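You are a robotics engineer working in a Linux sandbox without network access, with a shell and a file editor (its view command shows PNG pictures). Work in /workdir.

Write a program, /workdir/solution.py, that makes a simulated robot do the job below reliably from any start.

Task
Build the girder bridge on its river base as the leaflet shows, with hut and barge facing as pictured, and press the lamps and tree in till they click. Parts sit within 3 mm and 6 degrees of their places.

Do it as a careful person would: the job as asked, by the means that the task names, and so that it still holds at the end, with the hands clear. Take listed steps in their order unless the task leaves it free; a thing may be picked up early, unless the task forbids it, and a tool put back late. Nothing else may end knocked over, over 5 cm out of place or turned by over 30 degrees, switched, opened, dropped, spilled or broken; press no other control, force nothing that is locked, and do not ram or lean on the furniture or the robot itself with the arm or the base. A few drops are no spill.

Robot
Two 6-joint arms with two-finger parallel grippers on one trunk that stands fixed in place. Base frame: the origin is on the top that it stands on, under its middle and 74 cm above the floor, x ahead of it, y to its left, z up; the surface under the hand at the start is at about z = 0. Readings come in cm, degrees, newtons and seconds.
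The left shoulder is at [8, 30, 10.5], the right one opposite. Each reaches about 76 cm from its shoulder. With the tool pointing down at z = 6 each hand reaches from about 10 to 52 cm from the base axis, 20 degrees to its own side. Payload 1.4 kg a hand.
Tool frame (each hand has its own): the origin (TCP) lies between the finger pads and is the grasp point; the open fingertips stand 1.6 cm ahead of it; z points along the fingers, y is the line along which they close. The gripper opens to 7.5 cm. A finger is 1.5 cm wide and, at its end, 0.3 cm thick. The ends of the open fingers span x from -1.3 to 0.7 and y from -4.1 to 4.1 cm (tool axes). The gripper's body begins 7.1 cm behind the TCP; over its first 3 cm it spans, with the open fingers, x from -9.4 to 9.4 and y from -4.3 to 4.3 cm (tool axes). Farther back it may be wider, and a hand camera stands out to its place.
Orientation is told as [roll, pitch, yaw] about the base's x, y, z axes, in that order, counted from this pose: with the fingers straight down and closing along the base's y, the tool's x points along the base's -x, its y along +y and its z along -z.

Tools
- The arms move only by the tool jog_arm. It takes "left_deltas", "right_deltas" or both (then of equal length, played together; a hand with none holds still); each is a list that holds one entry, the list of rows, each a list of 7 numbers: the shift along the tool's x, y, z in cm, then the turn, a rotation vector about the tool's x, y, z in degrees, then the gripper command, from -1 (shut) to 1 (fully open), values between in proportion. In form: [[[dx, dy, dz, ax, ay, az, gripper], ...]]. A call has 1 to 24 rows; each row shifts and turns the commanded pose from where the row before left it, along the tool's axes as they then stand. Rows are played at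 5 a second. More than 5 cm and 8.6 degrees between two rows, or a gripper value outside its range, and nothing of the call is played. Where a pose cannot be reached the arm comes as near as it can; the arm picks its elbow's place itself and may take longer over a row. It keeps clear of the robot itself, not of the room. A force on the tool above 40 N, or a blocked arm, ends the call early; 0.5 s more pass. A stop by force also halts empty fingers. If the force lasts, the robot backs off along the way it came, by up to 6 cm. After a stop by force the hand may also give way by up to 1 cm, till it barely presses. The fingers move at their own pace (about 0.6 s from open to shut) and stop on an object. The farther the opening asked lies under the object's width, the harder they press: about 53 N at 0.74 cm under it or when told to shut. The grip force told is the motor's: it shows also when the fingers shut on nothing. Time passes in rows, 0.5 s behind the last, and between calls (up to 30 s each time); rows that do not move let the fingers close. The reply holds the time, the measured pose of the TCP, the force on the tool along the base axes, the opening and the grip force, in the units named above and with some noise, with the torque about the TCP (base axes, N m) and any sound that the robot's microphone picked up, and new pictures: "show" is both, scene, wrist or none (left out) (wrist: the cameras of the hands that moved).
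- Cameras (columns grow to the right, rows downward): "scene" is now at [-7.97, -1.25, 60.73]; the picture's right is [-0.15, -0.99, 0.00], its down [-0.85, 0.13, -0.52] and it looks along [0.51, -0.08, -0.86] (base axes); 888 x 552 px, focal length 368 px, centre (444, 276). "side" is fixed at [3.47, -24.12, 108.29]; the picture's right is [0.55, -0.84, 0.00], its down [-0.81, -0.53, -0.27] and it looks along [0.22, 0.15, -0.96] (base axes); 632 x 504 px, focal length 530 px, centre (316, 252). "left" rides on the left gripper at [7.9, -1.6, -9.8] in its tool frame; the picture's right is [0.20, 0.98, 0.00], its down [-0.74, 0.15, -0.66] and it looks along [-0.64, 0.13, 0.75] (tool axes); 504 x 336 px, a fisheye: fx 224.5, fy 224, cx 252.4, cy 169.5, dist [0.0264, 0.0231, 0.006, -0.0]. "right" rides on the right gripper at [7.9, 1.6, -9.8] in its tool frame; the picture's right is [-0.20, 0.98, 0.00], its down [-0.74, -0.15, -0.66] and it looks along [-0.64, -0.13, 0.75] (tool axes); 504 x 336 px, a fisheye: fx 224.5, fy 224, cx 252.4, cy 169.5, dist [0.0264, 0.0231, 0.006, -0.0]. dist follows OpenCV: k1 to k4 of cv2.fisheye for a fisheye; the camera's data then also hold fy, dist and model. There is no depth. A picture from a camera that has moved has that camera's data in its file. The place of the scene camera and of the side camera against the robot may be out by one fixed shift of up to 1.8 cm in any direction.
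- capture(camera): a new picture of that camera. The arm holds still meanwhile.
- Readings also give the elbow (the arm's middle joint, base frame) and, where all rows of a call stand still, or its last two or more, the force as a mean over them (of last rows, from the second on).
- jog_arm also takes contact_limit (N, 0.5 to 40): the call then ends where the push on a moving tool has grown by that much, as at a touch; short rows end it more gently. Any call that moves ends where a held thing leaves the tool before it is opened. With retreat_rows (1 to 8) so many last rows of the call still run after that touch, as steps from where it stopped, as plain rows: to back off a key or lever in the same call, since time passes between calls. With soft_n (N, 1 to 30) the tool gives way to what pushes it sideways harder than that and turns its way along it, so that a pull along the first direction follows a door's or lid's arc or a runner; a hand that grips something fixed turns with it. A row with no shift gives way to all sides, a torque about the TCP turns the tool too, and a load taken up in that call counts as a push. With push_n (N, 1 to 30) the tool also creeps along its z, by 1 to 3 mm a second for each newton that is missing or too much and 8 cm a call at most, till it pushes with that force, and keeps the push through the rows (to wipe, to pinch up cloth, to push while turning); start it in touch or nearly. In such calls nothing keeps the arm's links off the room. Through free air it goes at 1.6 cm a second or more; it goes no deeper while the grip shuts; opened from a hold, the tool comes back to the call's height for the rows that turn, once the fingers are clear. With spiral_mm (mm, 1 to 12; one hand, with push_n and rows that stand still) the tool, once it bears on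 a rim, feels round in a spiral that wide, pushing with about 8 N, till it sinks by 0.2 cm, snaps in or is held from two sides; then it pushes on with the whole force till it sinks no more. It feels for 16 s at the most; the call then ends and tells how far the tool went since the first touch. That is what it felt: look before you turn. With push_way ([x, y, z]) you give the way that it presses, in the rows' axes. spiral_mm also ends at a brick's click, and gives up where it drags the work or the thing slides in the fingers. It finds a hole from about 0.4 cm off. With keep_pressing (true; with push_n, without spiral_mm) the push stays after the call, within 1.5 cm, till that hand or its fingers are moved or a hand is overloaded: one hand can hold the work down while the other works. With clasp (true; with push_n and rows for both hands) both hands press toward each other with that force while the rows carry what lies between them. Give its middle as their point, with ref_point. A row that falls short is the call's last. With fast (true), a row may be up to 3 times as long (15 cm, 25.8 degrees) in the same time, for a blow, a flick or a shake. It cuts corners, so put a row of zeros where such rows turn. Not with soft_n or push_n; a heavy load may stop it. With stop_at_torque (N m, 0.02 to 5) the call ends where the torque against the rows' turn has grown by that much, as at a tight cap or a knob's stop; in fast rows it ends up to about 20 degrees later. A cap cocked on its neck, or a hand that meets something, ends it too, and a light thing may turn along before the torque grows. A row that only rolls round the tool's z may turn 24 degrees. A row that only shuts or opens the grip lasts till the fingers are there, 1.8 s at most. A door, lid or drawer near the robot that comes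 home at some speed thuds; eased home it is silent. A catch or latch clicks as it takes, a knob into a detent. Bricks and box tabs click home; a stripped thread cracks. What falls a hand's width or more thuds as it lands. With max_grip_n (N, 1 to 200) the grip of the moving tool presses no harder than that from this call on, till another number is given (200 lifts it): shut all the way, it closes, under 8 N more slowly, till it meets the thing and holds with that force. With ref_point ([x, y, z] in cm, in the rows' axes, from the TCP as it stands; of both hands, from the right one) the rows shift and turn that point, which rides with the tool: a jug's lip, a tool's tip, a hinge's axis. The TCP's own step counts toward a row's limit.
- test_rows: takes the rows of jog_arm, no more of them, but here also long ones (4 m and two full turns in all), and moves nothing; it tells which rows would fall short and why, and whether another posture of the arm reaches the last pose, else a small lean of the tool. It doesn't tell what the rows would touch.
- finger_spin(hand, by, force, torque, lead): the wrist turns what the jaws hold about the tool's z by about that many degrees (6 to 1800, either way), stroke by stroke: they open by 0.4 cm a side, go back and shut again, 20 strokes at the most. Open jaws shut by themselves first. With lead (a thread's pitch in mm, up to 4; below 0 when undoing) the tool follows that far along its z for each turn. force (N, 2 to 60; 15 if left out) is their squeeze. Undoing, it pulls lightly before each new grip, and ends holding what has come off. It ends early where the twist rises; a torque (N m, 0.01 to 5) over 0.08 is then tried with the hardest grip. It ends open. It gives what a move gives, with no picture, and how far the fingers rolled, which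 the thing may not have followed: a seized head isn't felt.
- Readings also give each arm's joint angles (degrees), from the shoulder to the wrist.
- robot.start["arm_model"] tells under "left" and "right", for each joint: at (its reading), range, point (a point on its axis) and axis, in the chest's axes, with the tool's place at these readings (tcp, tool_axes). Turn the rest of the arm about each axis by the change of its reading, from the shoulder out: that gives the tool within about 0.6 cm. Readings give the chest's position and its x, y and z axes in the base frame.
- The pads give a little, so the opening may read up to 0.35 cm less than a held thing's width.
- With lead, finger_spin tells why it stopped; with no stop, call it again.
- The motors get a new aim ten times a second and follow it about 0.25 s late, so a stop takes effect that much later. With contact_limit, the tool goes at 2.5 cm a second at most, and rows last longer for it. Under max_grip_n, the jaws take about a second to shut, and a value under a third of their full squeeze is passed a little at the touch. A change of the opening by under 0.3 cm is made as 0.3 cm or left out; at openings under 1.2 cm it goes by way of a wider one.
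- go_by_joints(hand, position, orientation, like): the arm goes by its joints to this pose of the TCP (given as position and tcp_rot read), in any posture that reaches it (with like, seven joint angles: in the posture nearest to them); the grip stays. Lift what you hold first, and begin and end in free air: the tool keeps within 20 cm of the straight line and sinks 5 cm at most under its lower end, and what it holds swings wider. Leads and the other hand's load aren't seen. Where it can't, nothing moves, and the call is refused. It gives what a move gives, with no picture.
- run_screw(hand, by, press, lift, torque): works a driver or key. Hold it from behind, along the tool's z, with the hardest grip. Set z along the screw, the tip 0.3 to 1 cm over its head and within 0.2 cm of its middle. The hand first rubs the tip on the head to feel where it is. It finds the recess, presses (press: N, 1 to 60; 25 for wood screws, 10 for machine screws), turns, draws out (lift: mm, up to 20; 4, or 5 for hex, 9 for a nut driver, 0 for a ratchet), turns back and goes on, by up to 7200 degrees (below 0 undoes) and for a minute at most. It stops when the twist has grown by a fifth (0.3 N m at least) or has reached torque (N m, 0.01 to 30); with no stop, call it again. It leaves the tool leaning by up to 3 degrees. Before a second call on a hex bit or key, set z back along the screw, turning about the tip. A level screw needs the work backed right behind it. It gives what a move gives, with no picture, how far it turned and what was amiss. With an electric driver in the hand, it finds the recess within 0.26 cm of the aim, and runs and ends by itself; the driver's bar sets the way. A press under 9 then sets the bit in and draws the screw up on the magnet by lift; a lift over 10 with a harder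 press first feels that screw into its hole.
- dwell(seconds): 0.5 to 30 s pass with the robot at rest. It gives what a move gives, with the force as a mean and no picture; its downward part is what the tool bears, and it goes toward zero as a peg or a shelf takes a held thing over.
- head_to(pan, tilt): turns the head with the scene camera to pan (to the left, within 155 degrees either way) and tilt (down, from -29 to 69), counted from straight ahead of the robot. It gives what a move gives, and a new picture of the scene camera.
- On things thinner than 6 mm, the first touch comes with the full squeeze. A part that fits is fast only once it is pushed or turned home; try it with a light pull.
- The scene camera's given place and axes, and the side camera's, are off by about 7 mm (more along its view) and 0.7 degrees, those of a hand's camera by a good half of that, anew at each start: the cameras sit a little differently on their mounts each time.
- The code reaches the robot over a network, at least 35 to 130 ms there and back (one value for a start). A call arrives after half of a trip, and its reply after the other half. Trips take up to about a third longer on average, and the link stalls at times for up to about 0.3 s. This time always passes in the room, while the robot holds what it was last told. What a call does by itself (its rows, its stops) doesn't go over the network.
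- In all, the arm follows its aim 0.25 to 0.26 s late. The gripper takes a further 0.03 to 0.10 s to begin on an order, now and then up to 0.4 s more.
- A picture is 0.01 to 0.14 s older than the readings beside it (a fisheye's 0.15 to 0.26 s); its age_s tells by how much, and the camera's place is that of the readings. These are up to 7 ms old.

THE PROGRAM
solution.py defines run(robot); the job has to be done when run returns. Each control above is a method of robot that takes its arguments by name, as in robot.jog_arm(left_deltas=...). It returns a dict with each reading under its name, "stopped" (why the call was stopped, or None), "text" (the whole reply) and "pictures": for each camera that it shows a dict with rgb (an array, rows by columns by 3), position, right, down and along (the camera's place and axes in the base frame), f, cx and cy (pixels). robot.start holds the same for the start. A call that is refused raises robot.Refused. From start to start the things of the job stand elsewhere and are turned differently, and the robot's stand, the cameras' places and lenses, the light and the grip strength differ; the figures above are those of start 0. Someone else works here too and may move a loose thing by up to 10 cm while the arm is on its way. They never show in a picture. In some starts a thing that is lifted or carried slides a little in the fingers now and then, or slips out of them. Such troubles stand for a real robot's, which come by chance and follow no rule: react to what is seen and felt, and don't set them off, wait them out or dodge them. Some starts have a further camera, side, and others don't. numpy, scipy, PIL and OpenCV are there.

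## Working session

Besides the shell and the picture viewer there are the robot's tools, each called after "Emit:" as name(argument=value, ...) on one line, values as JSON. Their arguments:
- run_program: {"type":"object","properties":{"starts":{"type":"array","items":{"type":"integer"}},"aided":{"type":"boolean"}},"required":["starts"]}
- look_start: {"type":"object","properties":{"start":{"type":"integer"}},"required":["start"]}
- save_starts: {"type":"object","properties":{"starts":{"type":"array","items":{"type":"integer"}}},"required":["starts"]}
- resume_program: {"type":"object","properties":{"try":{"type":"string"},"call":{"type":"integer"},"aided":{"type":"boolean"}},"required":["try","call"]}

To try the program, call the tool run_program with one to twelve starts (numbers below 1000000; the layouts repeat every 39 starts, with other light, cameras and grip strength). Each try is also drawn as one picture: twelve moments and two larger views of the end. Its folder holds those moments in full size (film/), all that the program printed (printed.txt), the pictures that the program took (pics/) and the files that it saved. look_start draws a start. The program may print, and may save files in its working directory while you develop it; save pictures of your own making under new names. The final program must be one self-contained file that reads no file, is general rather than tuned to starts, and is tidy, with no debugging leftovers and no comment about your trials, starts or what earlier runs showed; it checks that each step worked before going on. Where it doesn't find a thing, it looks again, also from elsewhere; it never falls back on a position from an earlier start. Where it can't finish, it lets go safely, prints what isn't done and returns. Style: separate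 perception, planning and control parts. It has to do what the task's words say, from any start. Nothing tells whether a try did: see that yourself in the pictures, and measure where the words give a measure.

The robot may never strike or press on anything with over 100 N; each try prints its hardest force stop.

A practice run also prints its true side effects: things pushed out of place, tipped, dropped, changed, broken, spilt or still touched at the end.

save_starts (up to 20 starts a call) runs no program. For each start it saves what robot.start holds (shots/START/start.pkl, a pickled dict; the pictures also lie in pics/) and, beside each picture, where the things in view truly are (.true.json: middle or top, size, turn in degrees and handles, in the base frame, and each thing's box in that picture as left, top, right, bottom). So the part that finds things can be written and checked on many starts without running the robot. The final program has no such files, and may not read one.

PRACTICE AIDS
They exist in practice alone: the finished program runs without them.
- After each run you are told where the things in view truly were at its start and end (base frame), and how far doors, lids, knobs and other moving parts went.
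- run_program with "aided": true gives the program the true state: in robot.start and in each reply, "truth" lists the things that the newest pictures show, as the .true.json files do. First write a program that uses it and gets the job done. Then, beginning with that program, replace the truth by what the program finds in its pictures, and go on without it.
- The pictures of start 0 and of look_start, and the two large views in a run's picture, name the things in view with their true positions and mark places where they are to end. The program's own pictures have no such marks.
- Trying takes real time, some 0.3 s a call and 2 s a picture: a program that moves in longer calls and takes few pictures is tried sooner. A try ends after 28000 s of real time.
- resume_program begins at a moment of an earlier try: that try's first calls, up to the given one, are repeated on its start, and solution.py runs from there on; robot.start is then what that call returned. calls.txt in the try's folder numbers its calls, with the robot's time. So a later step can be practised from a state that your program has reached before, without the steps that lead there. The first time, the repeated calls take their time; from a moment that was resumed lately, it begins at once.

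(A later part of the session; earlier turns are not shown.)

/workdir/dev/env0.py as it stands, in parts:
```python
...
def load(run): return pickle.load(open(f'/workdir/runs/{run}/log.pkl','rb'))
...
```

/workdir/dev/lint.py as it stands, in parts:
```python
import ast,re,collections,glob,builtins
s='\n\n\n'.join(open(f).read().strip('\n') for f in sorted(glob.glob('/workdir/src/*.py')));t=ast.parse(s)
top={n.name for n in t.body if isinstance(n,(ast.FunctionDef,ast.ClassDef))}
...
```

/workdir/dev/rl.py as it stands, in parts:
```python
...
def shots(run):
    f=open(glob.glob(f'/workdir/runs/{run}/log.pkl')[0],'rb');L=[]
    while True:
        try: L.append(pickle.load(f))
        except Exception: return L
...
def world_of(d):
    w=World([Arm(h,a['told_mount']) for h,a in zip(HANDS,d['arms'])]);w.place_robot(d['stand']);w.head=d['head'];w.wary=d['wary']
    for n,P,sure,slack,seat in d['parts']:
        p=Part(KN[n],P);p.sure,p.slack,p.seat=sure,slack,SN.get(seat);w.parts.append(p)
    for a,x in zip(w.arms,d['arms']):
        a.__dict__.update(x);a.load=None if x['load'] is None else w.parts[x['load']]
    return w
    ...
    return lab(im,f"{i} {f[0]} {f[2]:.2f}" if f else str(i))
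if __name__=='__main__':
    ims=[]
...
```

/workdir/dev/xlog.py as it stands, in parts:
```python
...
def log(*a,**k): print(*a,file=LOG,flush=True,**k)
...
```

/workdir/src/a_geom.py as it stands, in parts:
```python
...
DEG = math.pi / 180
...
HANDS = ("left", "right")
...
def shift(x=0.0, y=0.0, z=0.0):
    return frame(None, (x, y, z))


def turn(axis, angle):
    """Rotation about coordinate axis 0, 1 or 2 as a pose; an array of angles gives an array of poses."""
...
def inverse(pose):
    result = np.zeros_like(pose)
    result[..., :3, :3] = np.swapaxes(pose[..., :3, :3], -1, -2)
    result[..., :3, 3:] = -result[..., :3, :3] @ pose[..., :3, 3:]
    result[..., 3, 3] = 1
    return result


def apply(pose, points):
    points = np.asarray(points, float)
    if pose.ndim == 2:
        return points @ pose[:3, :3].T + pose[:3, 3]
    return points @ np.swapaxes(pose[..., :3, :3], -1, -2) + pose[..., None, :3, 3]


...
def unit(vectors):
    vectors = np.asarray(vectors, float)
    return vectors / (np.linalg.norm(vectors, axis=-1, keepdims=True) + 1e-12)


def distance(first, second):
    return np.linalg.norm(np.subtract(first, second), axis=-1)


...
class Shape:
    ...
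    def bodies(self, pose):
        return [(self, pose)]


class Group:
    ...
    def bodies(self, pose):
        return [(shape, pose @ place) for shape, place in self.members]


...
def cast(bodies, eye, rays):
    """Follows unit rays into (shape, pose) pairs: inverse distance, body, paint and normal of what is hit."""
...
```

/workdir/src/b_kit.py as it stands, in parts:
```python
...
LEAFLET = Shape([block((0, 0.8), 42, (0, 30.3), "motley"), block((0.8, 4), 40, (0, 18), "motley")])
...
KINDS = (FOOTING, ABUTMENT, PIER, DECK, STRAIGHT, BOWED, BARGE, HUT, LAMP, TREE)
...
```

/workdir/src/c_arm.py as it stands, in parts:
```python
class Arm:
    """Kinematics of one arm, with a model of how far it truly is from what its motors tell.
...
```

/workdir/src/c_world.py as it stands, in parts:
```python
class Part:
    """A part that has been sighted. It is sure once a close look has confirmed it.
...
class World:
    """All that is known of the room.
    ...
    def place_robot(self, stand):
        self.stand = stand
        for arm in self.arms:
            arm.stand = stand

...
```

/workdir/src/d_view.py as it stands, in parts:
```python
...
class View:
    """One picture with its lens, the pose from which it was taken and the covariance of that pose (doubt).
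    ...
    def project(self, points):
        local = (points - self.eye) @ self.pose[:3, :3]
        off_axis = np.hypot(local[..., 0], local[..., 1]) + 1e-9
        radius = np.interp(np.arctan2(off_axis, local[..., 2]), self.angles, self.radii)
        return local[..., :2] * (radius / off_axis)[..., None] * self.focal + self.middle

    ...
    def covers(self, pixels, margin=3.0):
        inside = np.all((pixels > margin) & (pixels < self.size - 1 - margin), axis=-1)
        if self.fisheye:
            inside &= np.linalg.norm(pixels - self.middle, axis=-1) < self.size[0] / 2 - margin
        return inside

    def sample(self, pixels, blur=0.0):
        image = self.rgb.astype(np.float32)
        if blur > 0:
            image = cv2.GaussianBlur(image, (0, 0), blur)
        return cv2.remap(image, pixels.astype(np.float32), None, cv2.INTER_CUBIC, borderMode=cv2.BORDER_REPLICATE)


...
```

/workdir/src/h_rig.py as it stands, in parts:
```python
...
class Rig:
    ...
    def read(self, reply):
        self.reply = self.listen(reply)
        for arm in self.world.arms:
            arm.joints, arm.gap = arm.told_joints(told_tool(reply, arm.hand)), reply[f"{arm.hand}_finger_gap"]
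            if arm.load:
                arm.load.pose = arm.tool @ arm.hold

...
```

View /workdir/v/a.png

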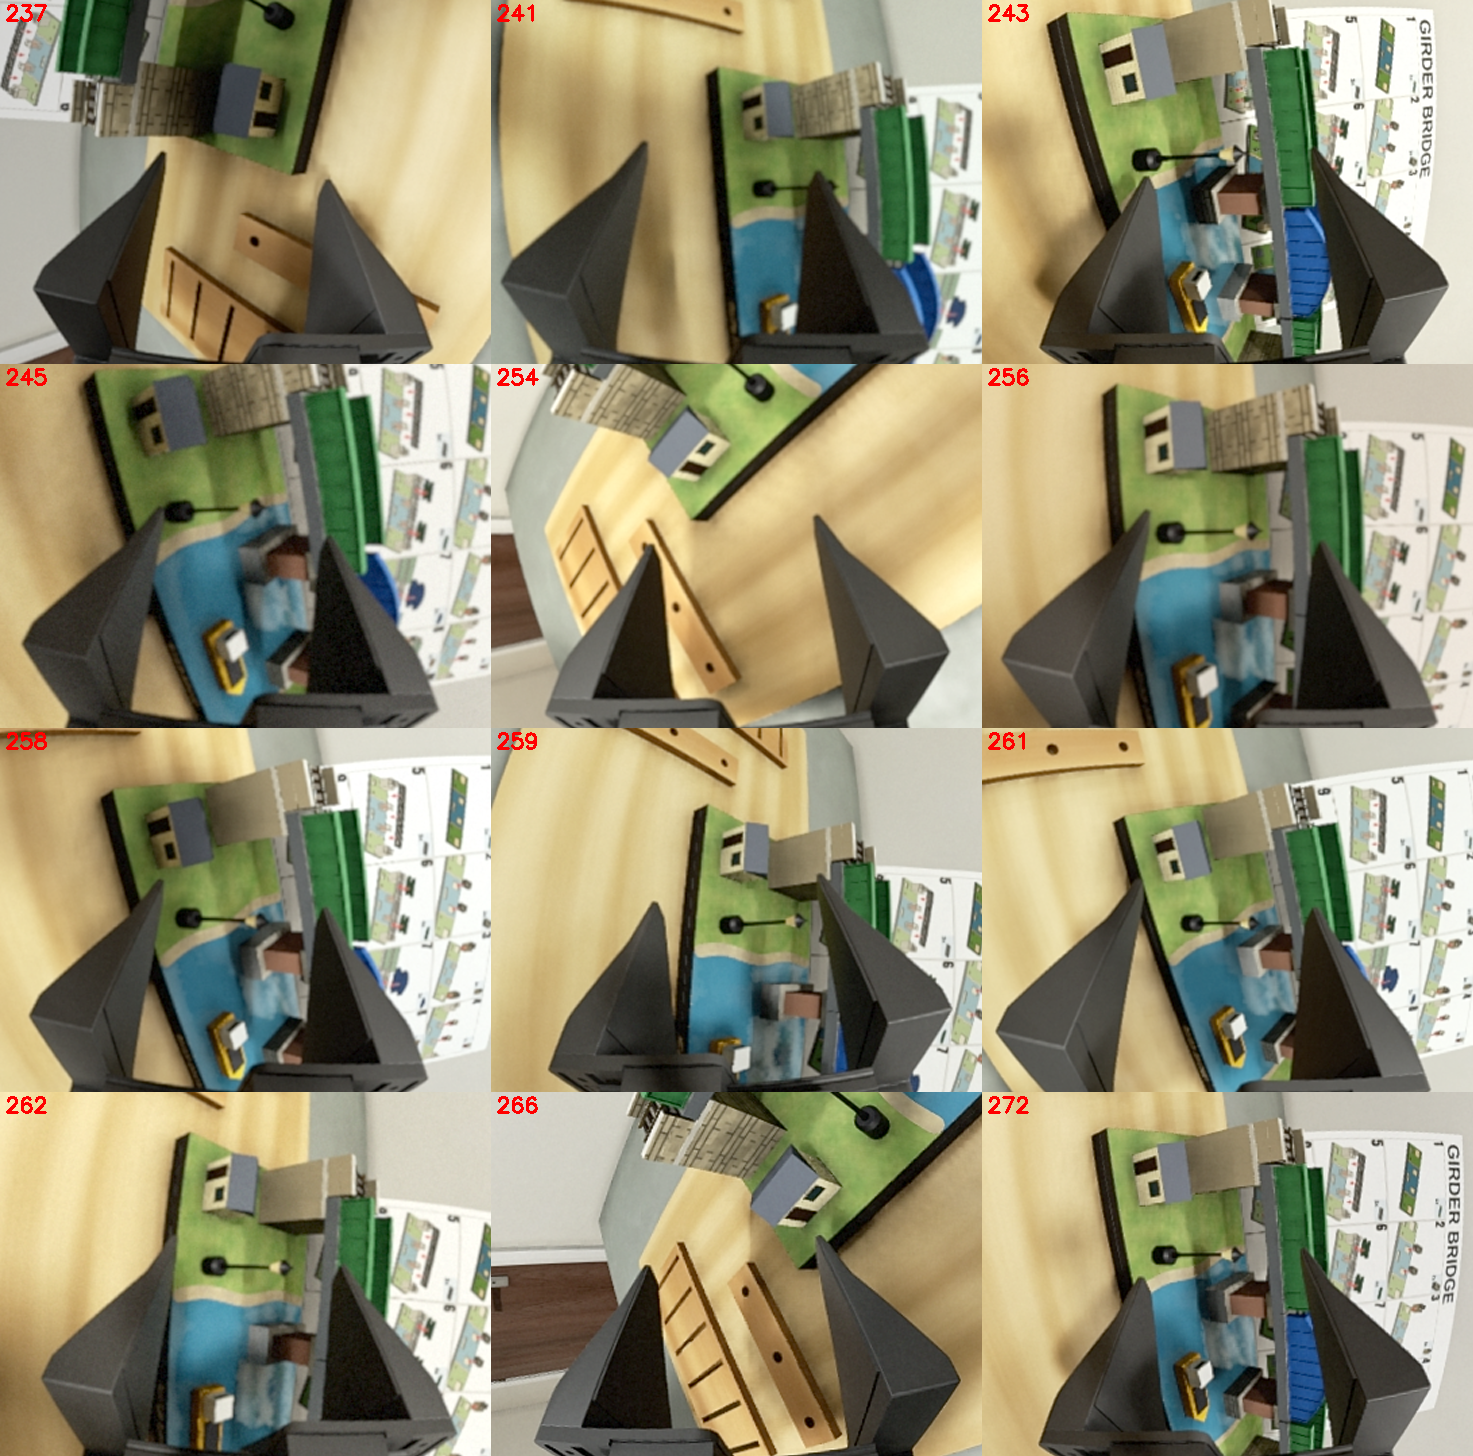

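```bash
cd /workdir/dev; cat rl.py | head -30; cat > leaf.py <<'EOF'
import sys,glob,pickle,cv2,numpy as np
src='\n\n'.join(open(f).read() for f in sorted(glob.glob('/workdir/src/*.py'))); exec(src)
L=shift(x=10.3) @ turn(1, 22 * DEG)
def entries(d):
    with open(d+'/log.pkl','rb') as f:
        while True:
            try: yield pickle.load(f)
            except EOFError: return
def rect(d,y0,y1,z0,z1,s):
    ys,zs=np.arange(y0,y1,-1/s),np.arange(z1,z0,-1/s)
    P=apply(L,np.stack([np.zeros((len(zs),len(ys))),*np.meshgrid(ys,zs)],-1))
    c=P.mean(axis=(0,1)); opts=[]
    for e in entries(d):
        if not e['hand'] or 'pose' not in e: continue
        eye=e['pose'][:3,3]; r=np.linalg.norm(eye-c); cs=-(unit(eye-c)@L[:3,0])
        opts.append((r/max(cs,0.05)**0.5,e))
    opts.sort(key=lambda o:o[0])
    for _,e in opts:
        p=dict(e['pic']); p['rgb']=cv2.imdecode(np.frombuffer(p['rgb'],np.uint8),1); v=View(p); v.pose=inverse(e['kit'])@e['pose']
        Q=P[::8,::8].reshape(-1,3); px=v.project(Q)
        if v.covers(px).mean()<0.97: continue
        w=World([Arm(h,a['told_mount']) for h,a in zip(HANDS,e['world']['arms'])]); w.place_robot(e['world']['stand'])
        for a,s_ in zip(w.arms,e['world']['arms']): a.joints,a.gap,a.errors=s_['joints'],s_['gap'],s_['errors']
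        w.parts=[Part(next(k for k in KINDS if k.name==q[0]),q[1]) for q in e['world']['parts']]
        n=cast(w.bodies([LEAFLET]),v.eye,unit(Q-v.eye))[0]*distance(Q,v.eye)
        if (n>1.02).mean()>0.04: continue
        return v.sample(v.project(P))[...,::-1].clip(0,255).astype(np.uint8)
    return np.zeros(P.shape,np.uint8)
if __name__=='__main__':
    box=eval(sys.argv[1]); cols=int(sys.argv[2]); ims=[]
    for a in sys.argv[3:]:
        for d in sorted(glob.glob('/workdir/runs/'+a)):
            im=np.ascontiguousarray(rect(d,*box)); cv2.putText(im,d.split('start')[1],(5,15),0,0.5,(0,0,255),1); ims.append(im)
    while len(ims)%cols: ims.append(ims[0]*0)
    cv2.imwrite('/workdir/v/a.png',np.vstack([np.hstack(ims[i:i+cols]) for i in range(0,len(ims),cols)]))
EOF
python leaf.py "(21,-21,1,30,16)" 2 018_start272 018_start243 018_start258 018_start261
```

```text
"""read run logs"""
from sim0 import *
KN={k.name:k for k in KINDS};SN={s.name:s for s in SEATS}
def shots(run):
    f=open(glob.glob(f'/workdir/runs/{run}/log.pkl')[0],'rb');L=[]
    while True:
        try: L.append(pickle.load(f))
        except Exception: return L
def rn(a):
    r,s=a.split('_');return '%03d_start%s'%(int(r),s)
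def world_of(d):
    w=World([Arm(h,a['told_mount']) for h,a in zip(HANDS,d['arms'])]);w.place_robot(d['stand']);w.head=d['head'];w.wary=d['wary']
    for n,P,sure,slack,seat in d['parts']:
        p=Part(KN[n],P);p.sure,p.slack,p.seat=sure,slack,SN.get(seat);w.parts.append(p)
    for a,x in zip(w.arms,d['arms']):
        a.__dict__.update(x);a.load=None if x['load'] is None else w.parts[x['load']]
    return w
def pic_of(e):
    p=dict(e['pic']);p['rgb']=cv2.imdecode(np.frombuffer(p['rgb'],np.uint8),1);return p
def restore(e):
    v=View(pic_of(e))
    for k in('pose','kit','doubt','anchored'):
        if k in e: setattr(v,k,e[k])
    return world_of(e['world']),v
def dots(im,v,shape,pose,others,z,off,col):
    e=Edges(v,shape,pose,others,1,900)
    if e.count:
        for p in (e.pixels-off+.5)*z-.5: cv2.circle(im,tuple((p*16).astype(int)),11,col,-1,cv2.LINE_AA,4)
def crop(v,c,w,h,z):
    off=np.clip(c-np.array([w/2,h/2]),0,np.maximum(v.size-[w,h],0)).astype(int)
```

View /workdir/v/a.png

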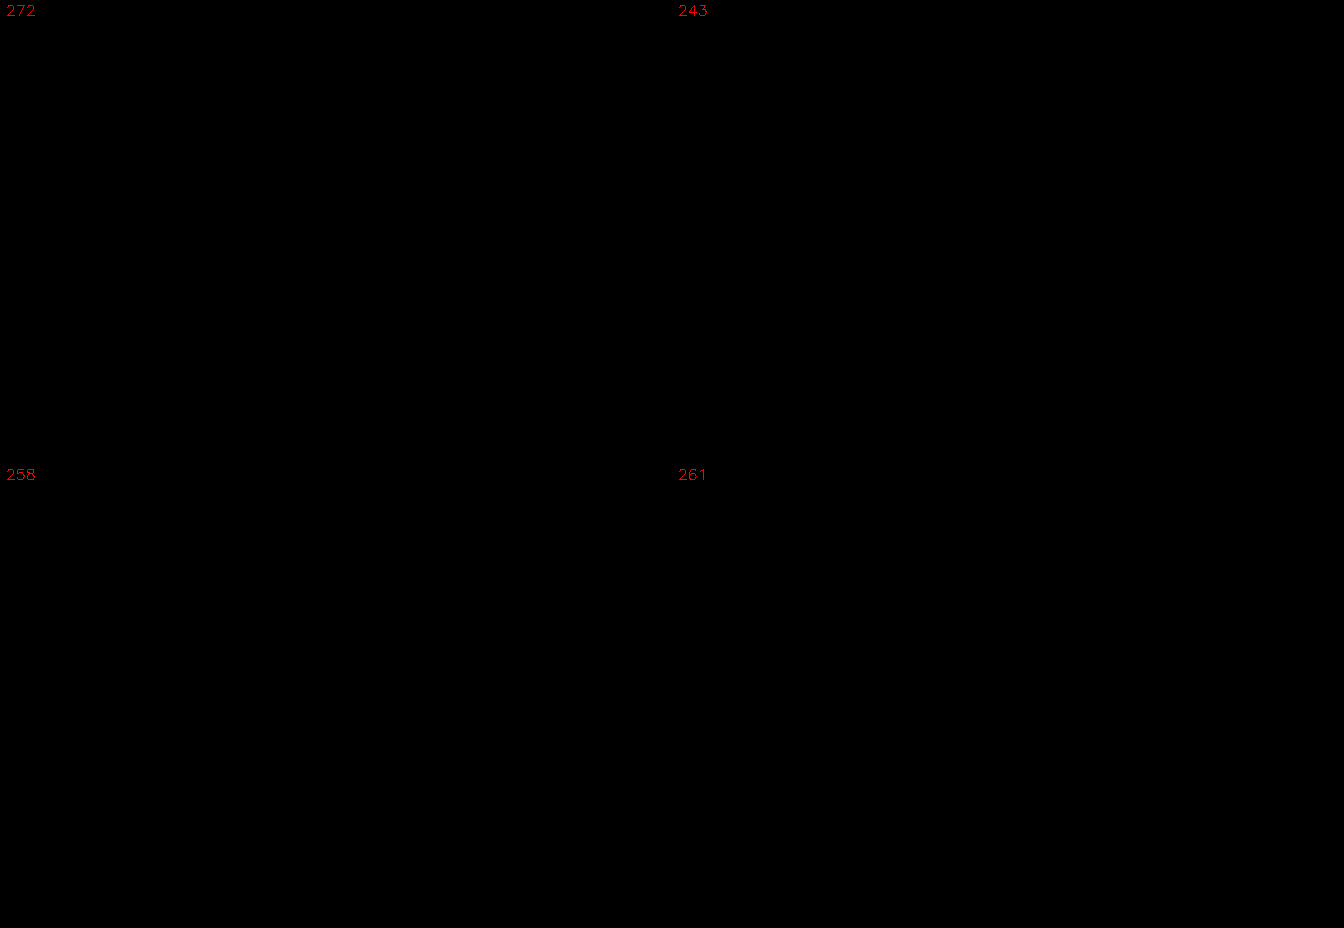

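```bash
cd /workdir/dev; time python leaf.py "(9,-15,1.5,10.5,21)" 3 '018_start*'
```

```text
real	0m13.990s
user	0m12.970s
sys	0m0.841s
```

View /workdir/v/a.png

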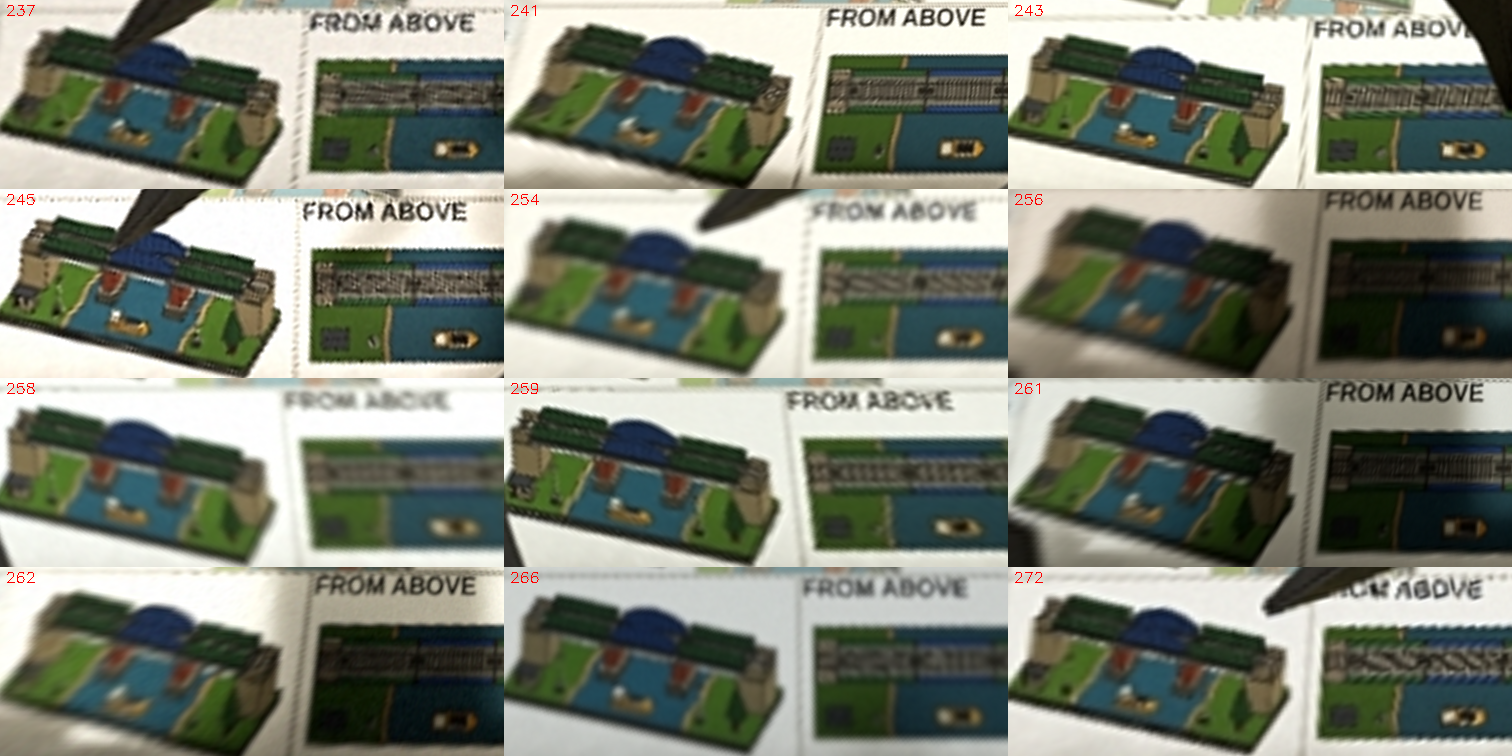

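```bash
cd /workdir/dev; cat lg.py; python lg.py 018 262 870 990 f | cut -c1-150 | grep -v "fit land" | head -120
```

```text
"""lg.py RUN START t0 t1 [f]: compact log"""
import sys,re
t=0;t0,t1=map(float,sys.argv[3:5])
for l in open('/workdir/runs/%s_start%s/log.txt'%tuple(sys.argv[1:3])):
    m=re.match(r'\s+([\d.]+) [lr] ',l)
    if m: t=float(m[1])
    if not t0<=t<=t1: continue
    if ' fit ' in l and (len(sys.argv)<6 or 'land' in l or 'group' in l): continue
    l=re.sub(r'\[(.*?)\]',lambda m:','.join('%.0f'%float(x) for x in m[1].split()) if re.fullmatch(r'[-+\d. e]*',m[1]) else m[0],l.strip()).replace('-0,','0,').replace('contact_limit','CL')
    if l.startswith('picture'): print(' #'+l.split()[1],end='')
    else: print('\n'+l[:130],end='')

870.3 r 0 miss  F 2,0,1 gap 7.5 #145
fit deck q0.57 n278/0.59 3,-1,4,0,8,-2
fit deck q0.57 n277/0.59 3,-1,4,0,8,-2
873.6 r 9 miss -2,1,-2 F 4,1,-0 gap 7.5 #146
fit deck q0.22 n209/0.25 -1,3,-2,0,0,-1
fit deck q0.22 n208/0.25 -1,3,-2,0,0,-0
875.2 r 1 miss 0,0,-0 F -2,0,-1 gap 7.5
876.5 r 0 miss  F 1,0,0 gap 5.75
877.7 l 0 miss  F 0,0,-0 gap 7.5
880.4 l 8 miss 1,-1,-1 F 1,0,-1 gap 7.5
888.9 l 34 fast miss -2,1,-0 F 0,-3,-3 gap 7.5 #147
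fit deck q0.45 n281/0.49 0,0,0,0,1,1
fit deck q0.39 n329/0.42 0,0,0,0,2,1
fit deck q0.40 n329/0.43 1,0,0,0,2,0
fit deck q0.40 n341/0.43 0,0,-1,0,2,-0
fit deck q0.40 n326/0.43 1,0,0,0,2,0
fit deck q0.54 n373/0.57 14,0,0,-1,1,0
fit deck q0.15 n431/0.15 -3,0,4,-1,7,0
fit deck q0.54 n369/0.57 13,0,0,-1,1,0
fit deck q0.39 n339/0.42 -1,0,-1,0,2,0
fit deck q0.39 n341/0.42 -1,0,-1,0,2,0
fit deck q0.53 n335/0.56 -1,0,0,0,1,1
fit deck q0.47 n403/0.48 6,7,0,-2,1,-12
fit deck q0.52 n337/0.55 -1,-1,0,0,1,1
fit deck q0.18 n181/0.20 -1,2,1,-1,2,-3
898.3 r 33 fast miss 0,-2,-2 F 6,4,2 gap 5.75
901.2 r 9 fast miss 1,1,2 F -1,0,1 gap 5.75 #148
fit deck q0.20 n294/0.20 0,0,0,0,2,-0
fit deck q0.36 n290/0.40 1,-2,-12,-1,-3,2
fit deck q0.15 n117/0.17 0,0,-8,0,-3,-0
fit deck q0.38 n320/0.42 5,-1,-12,-1,-3,2
fit deck q0.17 n144/0.18 -1,0,0,0,0,-0
fit deck q0.22 n179/0.25 5,0,-12,-1,-4,1
fit deck q0.29 n332/0.32 5,0,-12,0,-1,1
fit deck q0.29 n327/0.32 5,0,-12,0,-1,1
fit deck q0.23 n181/0.27 5,0,-12,-1,-4,1
fit deck q0.37 n309/0.41 5,0,-12,-1,-3,1
fit deck q0.20 n92/0.21 -1,2,-1,-7,0,-4
fit deck q0.20 n92/0.21 -1,2,-1,-7,0,-4
fit deck q0.28 n127/0.31 7,-4,-13,-7,-5,4
fit deck q0.20 n92/0.21 -1,2,-1,-7,0,-4
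SETBACK the deck has slid in the fingers
903.2 r 0 miss  F -1,-2,0 gap 5.75 #149
fit deck q0.39 n293/0.42 0,0,0,0,0,0
fit deck q0.38 n281/0.42 0,0,0,0,0,0
fit deck q0.39 n287/0.43 0,0,0,0,0,0
fit deck q0.37 n245/0.41 -2,0,0,-1,0,0
fit deck q0.39 n280/0.43 -2,0,0,-1,0,0
PLAN right deck deck 3,-11,14 t4 6.4 held r(t53 w6.0) t=903
906.4 r 7 fast miss 2,0,-2 F 4,3,1 gap 5.75 #150
fit deck q0.26 n319/0.27 -1,1,-2,1,1,-1
fit deck q0.24 n123/0.30 0,0,-1,-1,-1,-0
fit deck q0.24 n123/0.30 0,0,-1,-1,-1,-0
fit deck q0.22 n160/0.26 -2,0,-1,-1,-1,-1
fit deck q0.24 n328/0.25 4,0,-1,1,1,-0
fit deck q0.26 n133/0.30 4,0,-1,-1,-1,-0
fit deck q0.21 n168/0.24 4,0,-1,-1,-1,-0
fit deck q0.24 n134/0.28 4,0,-1,-1,-1,-0
fit deck q0.22 n172/0.25 4,0,-1,-1,-1,-0
fit deck q0.37 n274/0.39 4,0,-1,0,-1,-0
fit deck q0.29 n136/0.33 4,0,-2,-3,-1,0
fit deck q0.28 n118/0.31 6,-4,-2,-6,-3,5
fit deck q0.31 n123/0.34 6,-4,-2,-6,-3,5
fit deck q0.29 n120/0.32 5,-4,-2,-6,-3,5
SETBACK the deck is not clearly seen in the hand
908.5 r 0 miss  F 3,2,1 gap 5.75 #151
fit deck q0.28 n319/0.30 0,1,-2,1,1,-1
fit deck q0.21 n165/0.24 0,0,-1,-1,-1,-1
fit deck q0.24 n130/0.29 0,0,-1,-1,-1,-1
fit deck q0.28 n325/0.29 4,1,-1,1,1,-0
fit deck q0.28 n323/0.29 4,1,-1,1,1,-0
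fit deck q0.26 n137/0.31 4,0,-1,-1,-1,-0
fit deck q0.26 n137/0.31 4,0,-1,-1,-1,-0
fit deck q0.26 n137/0.31 4,0,-1,-1,-1,-0
fit deck q0.22 n169/0.25 4,0,0,0,-1,-0
fit deck q0.26 n137/0.31 4,0,-1,-1,-1,-0
fit deck q0.29 n120/0.31 5,-3,-2,-6,-3,4
fit deck q0.29 n105/0.32 5,-3,-2,-6,-2,4
fit deck q0.29 n120/0.32 5,-3,-2,-6,-3,4
fit deck q0.30 n123/0.33 6,-4,-2,-6,-3,5
PLAN right deck deck 3,-11,15 t1 9.6 held r(t51 w6.0) t=908
912.5 r 5 fast miss 2,0,3 F -3,-2,-0 gap 5.75 #152
fit deck q0.24 n332/0.26 0,0,-1,0,2,-0
fit deck q0.37 n312/0.40 0,0,0,-1,0,0
fit deck q0.36 n305/0.39 0,0,0,-1,0,0
fit deck q0.25 n323/0.27 -2,0,-1,0,2,-0
fit deck q0.39 n307/0.42 -2,0,0,0,-1,-0
fit deck q0.37 n284/0.40 4,0,0,-1,0,0
fit deck q0.37 n300/0.40 4,0,0,0,0,0
fit deck q0.37 n267/0.40 4,0,0,-1,0,0
fit deck q0.36 n263/0.40 4,0,0,-1,0,0
fit deck q0.36 n277/0.39 4,0,0,-1,0,0
fit deck q0.29 n103/0.34 5,-3,-2,-4,-1,3
fit deck q0.28 n125/0.31 6,-4,-2,-6,-3,5
fit deck q0.30 n104/0.34 5,-3,-2,-4,-1,3
fit deck q0.28 n126/0.31 6,-4,-2,-6,-3,5
917.6 r 13 miss 1,2,1 F 1,1,1 gap 5.75 #153
fit deck q0.32 n261/0.34 0,0,-1,-2,0,0
fit deck q0.30 n267/0.32 0,0,0,-1,0,-0
fit deck q0.31 n260/0.34 0,0,0,-1,0,0
fit deck q0.34 n281/0.35 4,0,0,-2,0,0
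fit deck q0.35 n288/0.36 4,0,-1,-3,0,0
fit deck q0.35 n87/0.37 5,0,-2,-2,-2,0
fit deck q0.36 n86/0.37 5,0,-2,-2,-2,0
fit deck q0.32 n242/0.34 4,0,0,-2,0,0
fit deck q0.33 n91/0.36 5,0,-2,-2,-2,1
fit deck q0.33 n91/0.36 5,0,-2,-2,-2,1
fit deck q0.36 n88/0.37 5,-2,-2,-3,-1,2
fit deck q0.36 n237/0.37 4,-4,0,-2,1,7
fit deck q0.36 n88/0.37 5,-2,-2,-3,-1,2
fit deck q0.36 n88/0.37 5,-2,-2,-3,-1,2
misfit 2,20,23 -1,2,22 -3,0,1
920.7 r 5 miss 2,0,1 F 4,2,2 gap 5.75 #154
fit deck q0.23 n102/0.27 1,0,-2,-3,-2,-0
fit deck q0.32 n304/0.34 0,0,-1,-3,0,0
fit deck q0.33 n309/0.35 0,-1,-1,-4,0,1
fit deck q0.33 n300/0.34 4,0,-1,-3,0,-0
fit deck q0.33 n296/0.34 4,0,-1,-3,0,-0
fit deck q0.32 n266/0.32 4,0,-1,-2,0,1
```

```bash
cd /workdir/dev; sed -n '30,70p' rl.py; python rl.py 18_262:147z,148z,150z,153z,147p,148p
```

```text
    off=np.clip(c-np.array([w/2,h/2]),0,np.maximum(v.size-[w,h],0)).astype(int)
    im=v.rgb[off[1]:off[1]+h,off[0]:off[0]+w,::-1];im=(255*(im/255)**.8).astype(np.uint8);return cv2.resize(im,None,fx=z,fy=z,interpolation=cv2.INTER_CUBIC),off
def draw(e,i):
    w,v=restore(e);f=[x for x in e['fits'] if x[0] in KN];f=max(f,key=lambda x:x[2]) if f else None
    if 'z' in i: z=2.4;im,off=crop(v,v.project(apply(f[1],KN[f[0]].shape.centre)) if f else v.middle,210,140,z)
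    else: z=1 if v.fisheye else 1.135;im,off=crop(v,v.middle,*v.size,z)
    if 'p' not in i:
        for p in w.parts:
            if f and p.kind.name==f[0] and p is min([q for q in w.parts if q.kind is p.kind],key=lambda q:distance(q.pose[:3,3],f[1][:3,3])): p.pose=f[1];p.hot=1
        for p in w.parts: dots(im,v,p.kind.shape,p.pose if hasattr(p,'hot') else v.kit@p.pose,w.bodies([p]),z,off,(0,0,255) if hasattr(p,'hot') else (0,255,255) if p.sure else (255,255,0))
        dots(im,v,LANDMARKS,v.kit,w.bodies([s for s,_ in LANDMARKS.members]),z,off,(255,0,255))
    return lab(im,f"{i} {f[0]} {f[2]:.2f}" if f else str(i))
if __name__=='__main__':
    ims=[]
    for a in sys.argv[1:]:
        r,I=a.split(':');L=shots(rn(r))
        for i in I.split(','): ims.append(draw(L[int(i.strip('pz'))],i))
    big=max(i.shape[1] for i in ims)>600
    sheet([cv2.resize(i,(1008,672) if big else (504,336)) for i in ims],'/workdir/v/a.png',1 if len(ims)==1 else 2 if big or len(ims) in(2,4) else 3)
```

View /workdir/v/a.png

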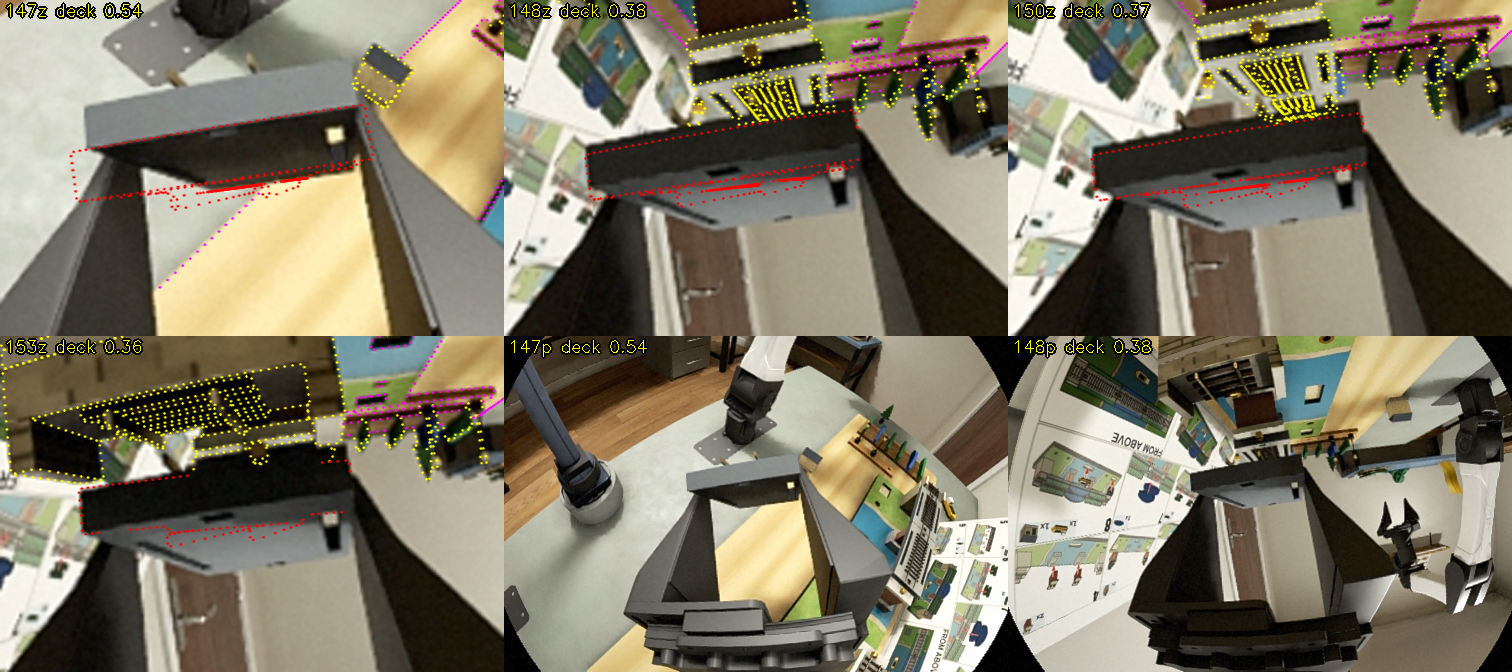

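```bash
cd /workdir/dev; grep -n "picture\|APPRAISE\|FOUND\|AUDIT\|^PLAN" ../runs/018_start262/log.txt | grep -B1 "deck" | grep -v "^--" | cut -c1-140 | head -70; sed -n '168,262p' ../src/f_find.py
```

```text
52:  FOUND straight girder [ 2.7 35.2  2.4] t1 q0.67
53:  FOUND deck [-15.3  -0.    1.6] t0 q0.70
54:  FOUND deck [-13.7 -20.2   1.6] t0 q0.72
61:  FOUND pier [  3.5 -41.9   3.9] t1 q0.71
62:  FOUND deck [-20.6  15.9   1.6] t179 q0.66
75:  APPRAISE 1 abu -> abutment [-14.  -32.8   5.2] t0 trust 0.74 lead 2.17
76:  APPRAISE 1 dec -> deck [-13.7 -20.2   1.6] t1 trust 0.73 lead 1.93
80:    picture 10 right cpu 49
83:  APPRAISE 1 dec -> deck [-15.3   0.1   1.6] t1 trust 0.74 lead 1.62
90:  APPRAISE 1 bow -> bowed girder [-12.5  35.3   3. ] t2 trust 0.80 lead 2.51
91:  APPRAISE 1 dec -> deck [-20.4  16.3   1.2] t180 trust 0.67 lead 1.77
1151:    picture 116 None cpu 147
1155:PLAN left deck deck [-15.3   0.1   1.6] t1 2.7 l(t1 w5.8) l(t0 w5.8) t=708
1235:    picture 125 None cpu 154
1239:PLAN middle deck deck [-13.7 -20.2   1.6] t1 3.0 l(t1 w5.8) l(t0 w5.8) t=754
1284:    picture 131 left cpu 158
1286:  APPRAISE 1 dec -> deck [-12.5 -22.2   1.5] t1 trust 0.72 lead 1.63
1287:PLAN middle deck deck [-12.5 -22.2   1.5] t1 4.5 l(t10 w5.8) l(t10 w5.8) t=791
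1355:    picture 140 None cpu 162
1359:PLAN right deck deck [-20.4  16.3   1.2] t180 13.8 l(t10 w5.8) l*(t61 w5.8) r*(t65 w5.8) r(t50 w5.8) t=830
1449:    picture 149 right cpu 167
1456:PLAN right deck deck [  2.6 -10.9  14.3] t4 6.4 held r(t53 w6.0) t=903
1476:    picture 151 right cpu 169
1492:PLAN right deck deck [  2.8 -11.1  14.9] t1 9.6 held r(t51 w6.0) t=908
1549:    picture 155 right cpu 174
1565:PLAN right deck deck [  2.6 -11.1  15.7] t2 12.7 held r(t53 w6.0) l(t10 w5.8) l(t10 w5.8) t=926
1585:    picture 157 right cpu 177
1601:PLAN right deck deck [-13.8 -31.    7.3] t0 13.2 held r(t53 w6.0) l(t10 w5.8) l(t10 w5.8) t=939
1612:    picture 159 right cpu 178
1615:PLAN right deck deck [-15.  -30.9   8.9] t4 10.9 held r(t49 w5.9) t=946
1636:    picture 161 right cpu 181
1652:PLAN right deck deck [  2.7 -11.   14.3] t4 14.3 held r(t53 w5.9) t=961
2174:    picture 192 right cpu 219
2181:PLAN right deck deck [  2.7 -11.3  14.9] t1 14.9 held r(t53 w5.9) l(t30 w5.8) l(t30 w5.8) t=1088
2202:    picture 194 right cpu 222
2218:PLAN right deck deck [ -1.7 -33.4   7.6] t0 15.6 held r(t53 w5.9) l(t10 w5.8) l(t10 w5.8) t=1102
2298:    picture 202 right cpu 232
2300:  APPRAISE 1 dec -> deck [-29.  -37.8   0.7] t180 trust 0.77 lead 1.75
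2411:    picture 214 None cpu 240
2415:PLAN right deck deck [-29.  -37.8   0.7] t180 9.7 r(t0 w5.8) r*(t68 w5.8) l*(t103 w5.8) l(t10 w5.8) t=1251
        doubt = carried(doubt_of((0.35, 0.35, 0.15), (3.5, 3.5, 6)), shift(*apply(guess, kind.shape.centre)), guess)
        fit = fit_part(kind, guess, doubt * freedom ** 2, patch.view, patch.bodies, most=160)
        amount, likeness = max(patch.likeness(look, fit.pose) for look in kind.looks)
        self.kind, self.pose, self.quality = kind, fit.pose, fit.quality
        place = apply(fit.pose, kind.mass_centre)[:2]
        on_table = np.all((TABLE.low[:2] < place) & (place < TABLE.high[:2]))
        self.trust = fit.quality ** 0.65 * max(likeness, 0) ** 0.35 * min(fit.support / 16, 1) * on_table
        usualness = 1 if guess[2, 2] > 0.8 else 0.92 if guess[2, 2] > -0.8 else 0.8
        self.score = amount * self.trust * fit.support ** 0.2 * usualness
        if kind is HUT:
            self.score *= door_agreement(patch, fit.pose)

    def agrees_with(self, other):
        twin = self.kind.nearest_twin(self.pose, other.pose)
        return self.kind is other.kind and angle_between(twin, other.pose) < 30 * DEG


def identify(patch, kinds):
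    """Sightings of what may lie on the ground in the middle of a patch."""
    guesses = [guess for kind in kinds for guess in patch.guesses(kind, max(4, 8 // len(kinds)))]
    guesses.sort(key=lambda guess: -guess[0])
    least = max((0.75 if len(kinds) > 2 else 0.5) * guesses[0][0], 1.4) if guesses else 0
    return [Sighting(patch, kind, landed(kind, pose, patch.view.eye, point))
            for score, kind, pose, point in guesses[:8] if score > least]


def discover(world, view, farthest, clutter):
    """Adds to the world, as doubtful parts, whatever in a picture looks like one of the missing ones."""
    def adopt(sightings):
        best = max(sightings, key=lambda sighting: sighting.score, default=None)
        if best and best.trust > 0.37:
            world.parts.append(Part(best.kind, best.pose))
            world.parts[-1].clarity = best.quality

    tried, wanted = list(clutter), world.missing()
    for slot in sorted(RACK_SLOTS + HOLDER_HOLES, key=lambda slot: distance(slot[:3, 3], view.eye)):
        kinds = [kind for kind in wanted if any(slot is other for other in slots_for(kind))]
        if kinds and world.vacant(slot) and distance(slot[:3, 3], view.eye) < farthest:
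            patch = Patch.around(world, view, slot[:3, 3])
            adopt(Sighting(patch, kind, slot, 0.4) for kind in kinds)
    wanted = world.missing([part for part in world.doubtful() if part.kind in GIRDERS])
    while wanted and len(tried) < len(clutter) + 40:
        spot = next((spot for spot in odd_spots(world, view, tried) if distance(spot, view.eye) < farthest
                     and all(distance(spot, other) > 1.5 for other in tried)), None)
        if spot is None:
            break
        tried.append(spot)
        adopt(identify(Patch.around(world, view, spot), wanted))


def visible_share(world, part, view):
    """How much of a part lies in the picture and is not hidden."""
    points = apply(part.pose, skin(part.kind.shape, 2.0))
    clear = cast(world.bodies([part]), view.eye, unit(points - view.eye))[0] * (distance(points, view.eye) - 1.3) < 1
    return np.mean(clear & view.covers(view.project(points), 12))


def appraise(world, part, view):
    """Weighs all that a doubtful part may be, by this close view and the earlier ones, and takes the likeliest.

    Gives how far that is to be trusted, and by what factor it beats anything else.
    """
    part.views.append(view)
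    kinds = world.missing()
    phantoms = [other for other in world.doubtful()
                if other.clarity < 0.4 or distance(other.centre[:2], part.centre[:2]) < 3]
    patches = [Patch.around(world, seen, part.centre, phantoms) for seen in part.views]
    guesses = [(kind, slot) for kind in kinds for slot in slots_for(kind)
               if distance(slot[:2, 3], part.centre[:2]) < 3.5 and world.vacant(slot, [part])]
    guesses += [(part.kind, part.pose)] * (part.kind in kinds)
    sightings = identify(patches[-1], kinds) + [Sighting(patches[-1], *guess) for guess in guesses]
    if not sightings:
        return 0.0, 1.0
    first = max(sightings, key=lambda sighting: sighting.score)
    sightings.append(Sighting(patches[-1], first.kind, first.kind.reversed(first.pose)))
    rivals = []
    for sighting in sorted(sightings, key=lambda sighting: -sighting.score):
        if not any(sighting.agrees_with(rival[0]) for rival in rivals):
            rivals.append([sighting] + [Sighting(patch, sighting.kind, sighting.pose) for patch in patches[:-1]])
    scores = np.array([[sighting.score for sighting in rival] for rival in rivals]).sum(axis=1)
    best = rivals[scores.argmax()]
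    clearest = max(best, key=lambda sighting: sighting.trust)
    part.kind, part.pose = clearest.kind, clearest.pose
    return np.mean([sighting.trust for sighting in best]), scores.max() / max(0.1, *np.sort(scores)[:-1], 0)


def audit(world, view):
    """Puts in doubt the loose parts that the head's camera no longer sees where they were."""
    for part in world.loose():
        if visible_share(world, part, view) > 0.6:
            fit = fit_part(part.kind, part.pose, doubt_of(0.25, 2), view, world.bodies([part]), most=120)
            if fit.quality < min(0.6 * part.clarity, part.clarity - 0.15):
                part.question()
            part.clarity = fit.quality
```

```bash
cd /workdir/dev; sed -n '80,93p' ../runs/018_start262/log.txt | cut -c1-130; sed -n '86,167p' ../src/f_find.py
```

```text
    picture 10 right cpu 49
      fit group q0.75 n124/0.75 [ 0.07 -0.08 -0.09 -0.04 -0.05 -0.  ]
      fit land q0.74 n769/0.74 [ 0.16  0.31  0.11 -0.17  0.1  -0.01]
  APPRAISE 1 dec -> deck [-15.3   0.1   1.6] t1 trust 0.74 lead 1.62
   132.3 r 28 fast miss [-4.38  1.12 -0.62] F [ 0.  1. -1.] gap 7.5
   135.9 l 13 fast miss [ 0.17  0.55 -1.05] F [ 1. -1. -0.] gap 7.5
    picture 11 left cpu 51
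      fit group q0.76 n145/0.78 [ 0.08  0.09 -0.03  0.13 -0.06  0.21]
      fit land q0.43 n256/0.44 [-0.74  2.73 -1.79  0.2   0.17  0.21]
  APPRAISE 1 str -> straight girder [-16.3  35.3   2.3] t1 trust 0.77 lead 1.72
  APPRAISE 1 bow -> bowed girder [-12.5  35.3   3. ] t2 trust 0.80 lead 2.51
  APPRAISE 1 dec -> deck [-20.4  16.3   1.2] t180 trust 0.67 lead 1.77
  APPRAISE 1 str -> straight girder [-8.6 35.3  2.3] t3 trust 0.85 lead 1.81
  APPRAISE 1 str -> straight girder [-4.8 35.4  2.3] t3 trust 0.84 lead 1.90


def distinct(kind, poses, order):
    """Those of the numbered poses that are not turned much like one that comes before them."""
    ranked = poses[order]
    alike = angle_between((ranked[:, None] @ kind.symmetries)[:, None], ranked[:, None]).min(axis=2) < 20 * DEG
    return order[~np.tril(alike, -1).any(axis=1)]


def facing(eye, spot):
    """A frame at the spot that looks away from the eye, with x down and y level."""
    sight = unit(spot - eye)
    return shift(*spot) @ turn(2, math.atan2(sight[1], sight[0])) @ turn(1, math.acos(sight[2]))


def portrait(shape, pose, eye, points):
    """A part's colour, times the share of each pixel that it covers, and that share."""
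    fine = cv2.resize(points, None, fx=2, fy=2)
    _, owner, paint, normal = cast([(shape, pose)], eye, unit(fine - eye).reshape(-1, 3))
    image = np.column_stack([shade(paint, normal[:, 2]), np.ones(len(paint))]) * (owner == 0)[:, None]
    return cv2.resize(image.reshape(*fine.shape[:2], 4).astype(np.float32), points.shape[1::-1])


def pattern(image, ground):
    """What a portrait would add to a patch with this ground."""
    return detail(tones(image[..., :3] + (1 - image[..., 3:]) * ground) - tones(ground))


@functools.lru_cache(50)
def gallery(kind, elevation, remoteness):
    """Portraits of a kind of part in all its resting poses, seen along x from above."""
    half = int(kind.shape.radius * Patch.SCALE) + 3
    steps, eye = np.arange(-half, half + 1) / Patch.SCALE, apply(turn(1, elevation), (-remoteness, 0, 0))
    points, poses = apply(facing(eye, np.zeros(3)), grid(steps, steps, 0)), []
    for rest in kind.rests:
        turns = len(kind.symmetries) if abs(rest[2, 2]) > 0.99 else 1
        poses += list(turn(2, np.arange(0, 360 / turns, 15) * DEG) @ frame(rest[:3, :3]) @ shift(*-kind.shape.centre))
    images = [portrait(look, pose, eye, points) for look in kind.looks for pose in poses]
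    return np.array(poses * len(kind.looks)), np.array(images, np.float16)


def landed(kind, pose, eye, point):
    """The resting pose of a part that is turned like this and whose centre lies on the ray through a point."""
    for height in (BASE_TOP, BOARD_TOP, 0):
        rise = height + apply(pose, kind.shape.centre)[2] - apply(pose, kind.shape.points)[:, 2].min()
        centre = eye + (point - eye) * (rise - eye[2]) / (point[2] - eye[2])
        if ground_height(*centre[:2]) >= height:
            break
    pose = kind.settled(shift(*centre - apply(pose, kind.shape.centre)) @ pose)
    centre = apply(pose, kind.shape.centre)
    return shift(*eye + (point - eye) * (centre[2] - eye[2]) / (point[2] - eye[2]) - centre) @ pose


def odd_spots(world, view, tried):
    """Places, the most striking first, where the picture shows something that is neither known nor tried."""
    rows, columns = np.arange(TABLE.low[0] + 2, TABLE.high[0] - 1, 0.4), np.arange(CABLES_Y - 10, TABLE.high[1], 0.4)
    patch = Patch(world, view, grid(rows, columns, 1.5))
    oddness = np.minimum(np.linalg.norm(patch.excess, axis=2), 0.4) ** 2
    for spot in tried:
        oddness[distance(patch.points, spot) < 2.4] = 0
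    strength = cv2.GaussianBlur(oddness, (0, 0), 4.5)
    peaks = (strength == cv2.dilate(strength, np.ones((11, 11)))) & (strength > 0.008)
    return patch.points[peaks][np.argsort(-strength[peaks])]


def door_agreement(patch, pose):
    """1, or less if the hut's long wall that faces the camera shows a door where this pose has none, or the reverse."""
    eye = apply(inverse(pose), patch.view.eye)
    wall = pose if eye[1] < 0 else pose @ turn(2, math.pi)
    points = apply(wall, [(x, -1.25, z) for x, z in ((-0.75, 1.4), (-0.75, 1.9), (0.2, 1.35), (0.9, 1.3))])
    rays, pixels = points - patch.view.eye, patch.view.project(points)
    clear = cast(patch.bodies + [(HUT.shape, pose)], patch.view.eye, unit(rays))[0] * np.linalg.norm(rays, axis=1) < 1
    if abs(unit(eye)[1]) < 0.35 or np.linalg.norm(eye) > 36 or not np.all(clear & patch.view.covers(pixels)):
        return 1.0
    door, planks = patch.view.sample(pixels[None]).reshape(2, -1).mean(axis=1)
    return np.interp(door / (planks + 1), (0.5, 0.85), (1, 0.7) if eye[1] < 0 else (0.7, 1))


class Sighting:
    """A guess at a resting part, fitted to a picture. trust is how true it looks, score how much it explains."""

    def __init__(self, patch, kind, guess, freedom=1.0):
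```

```bash
cd /workdir/dev; python rl.py 18_262:11p,11,141z,141pz
```

```text
(no output)
```

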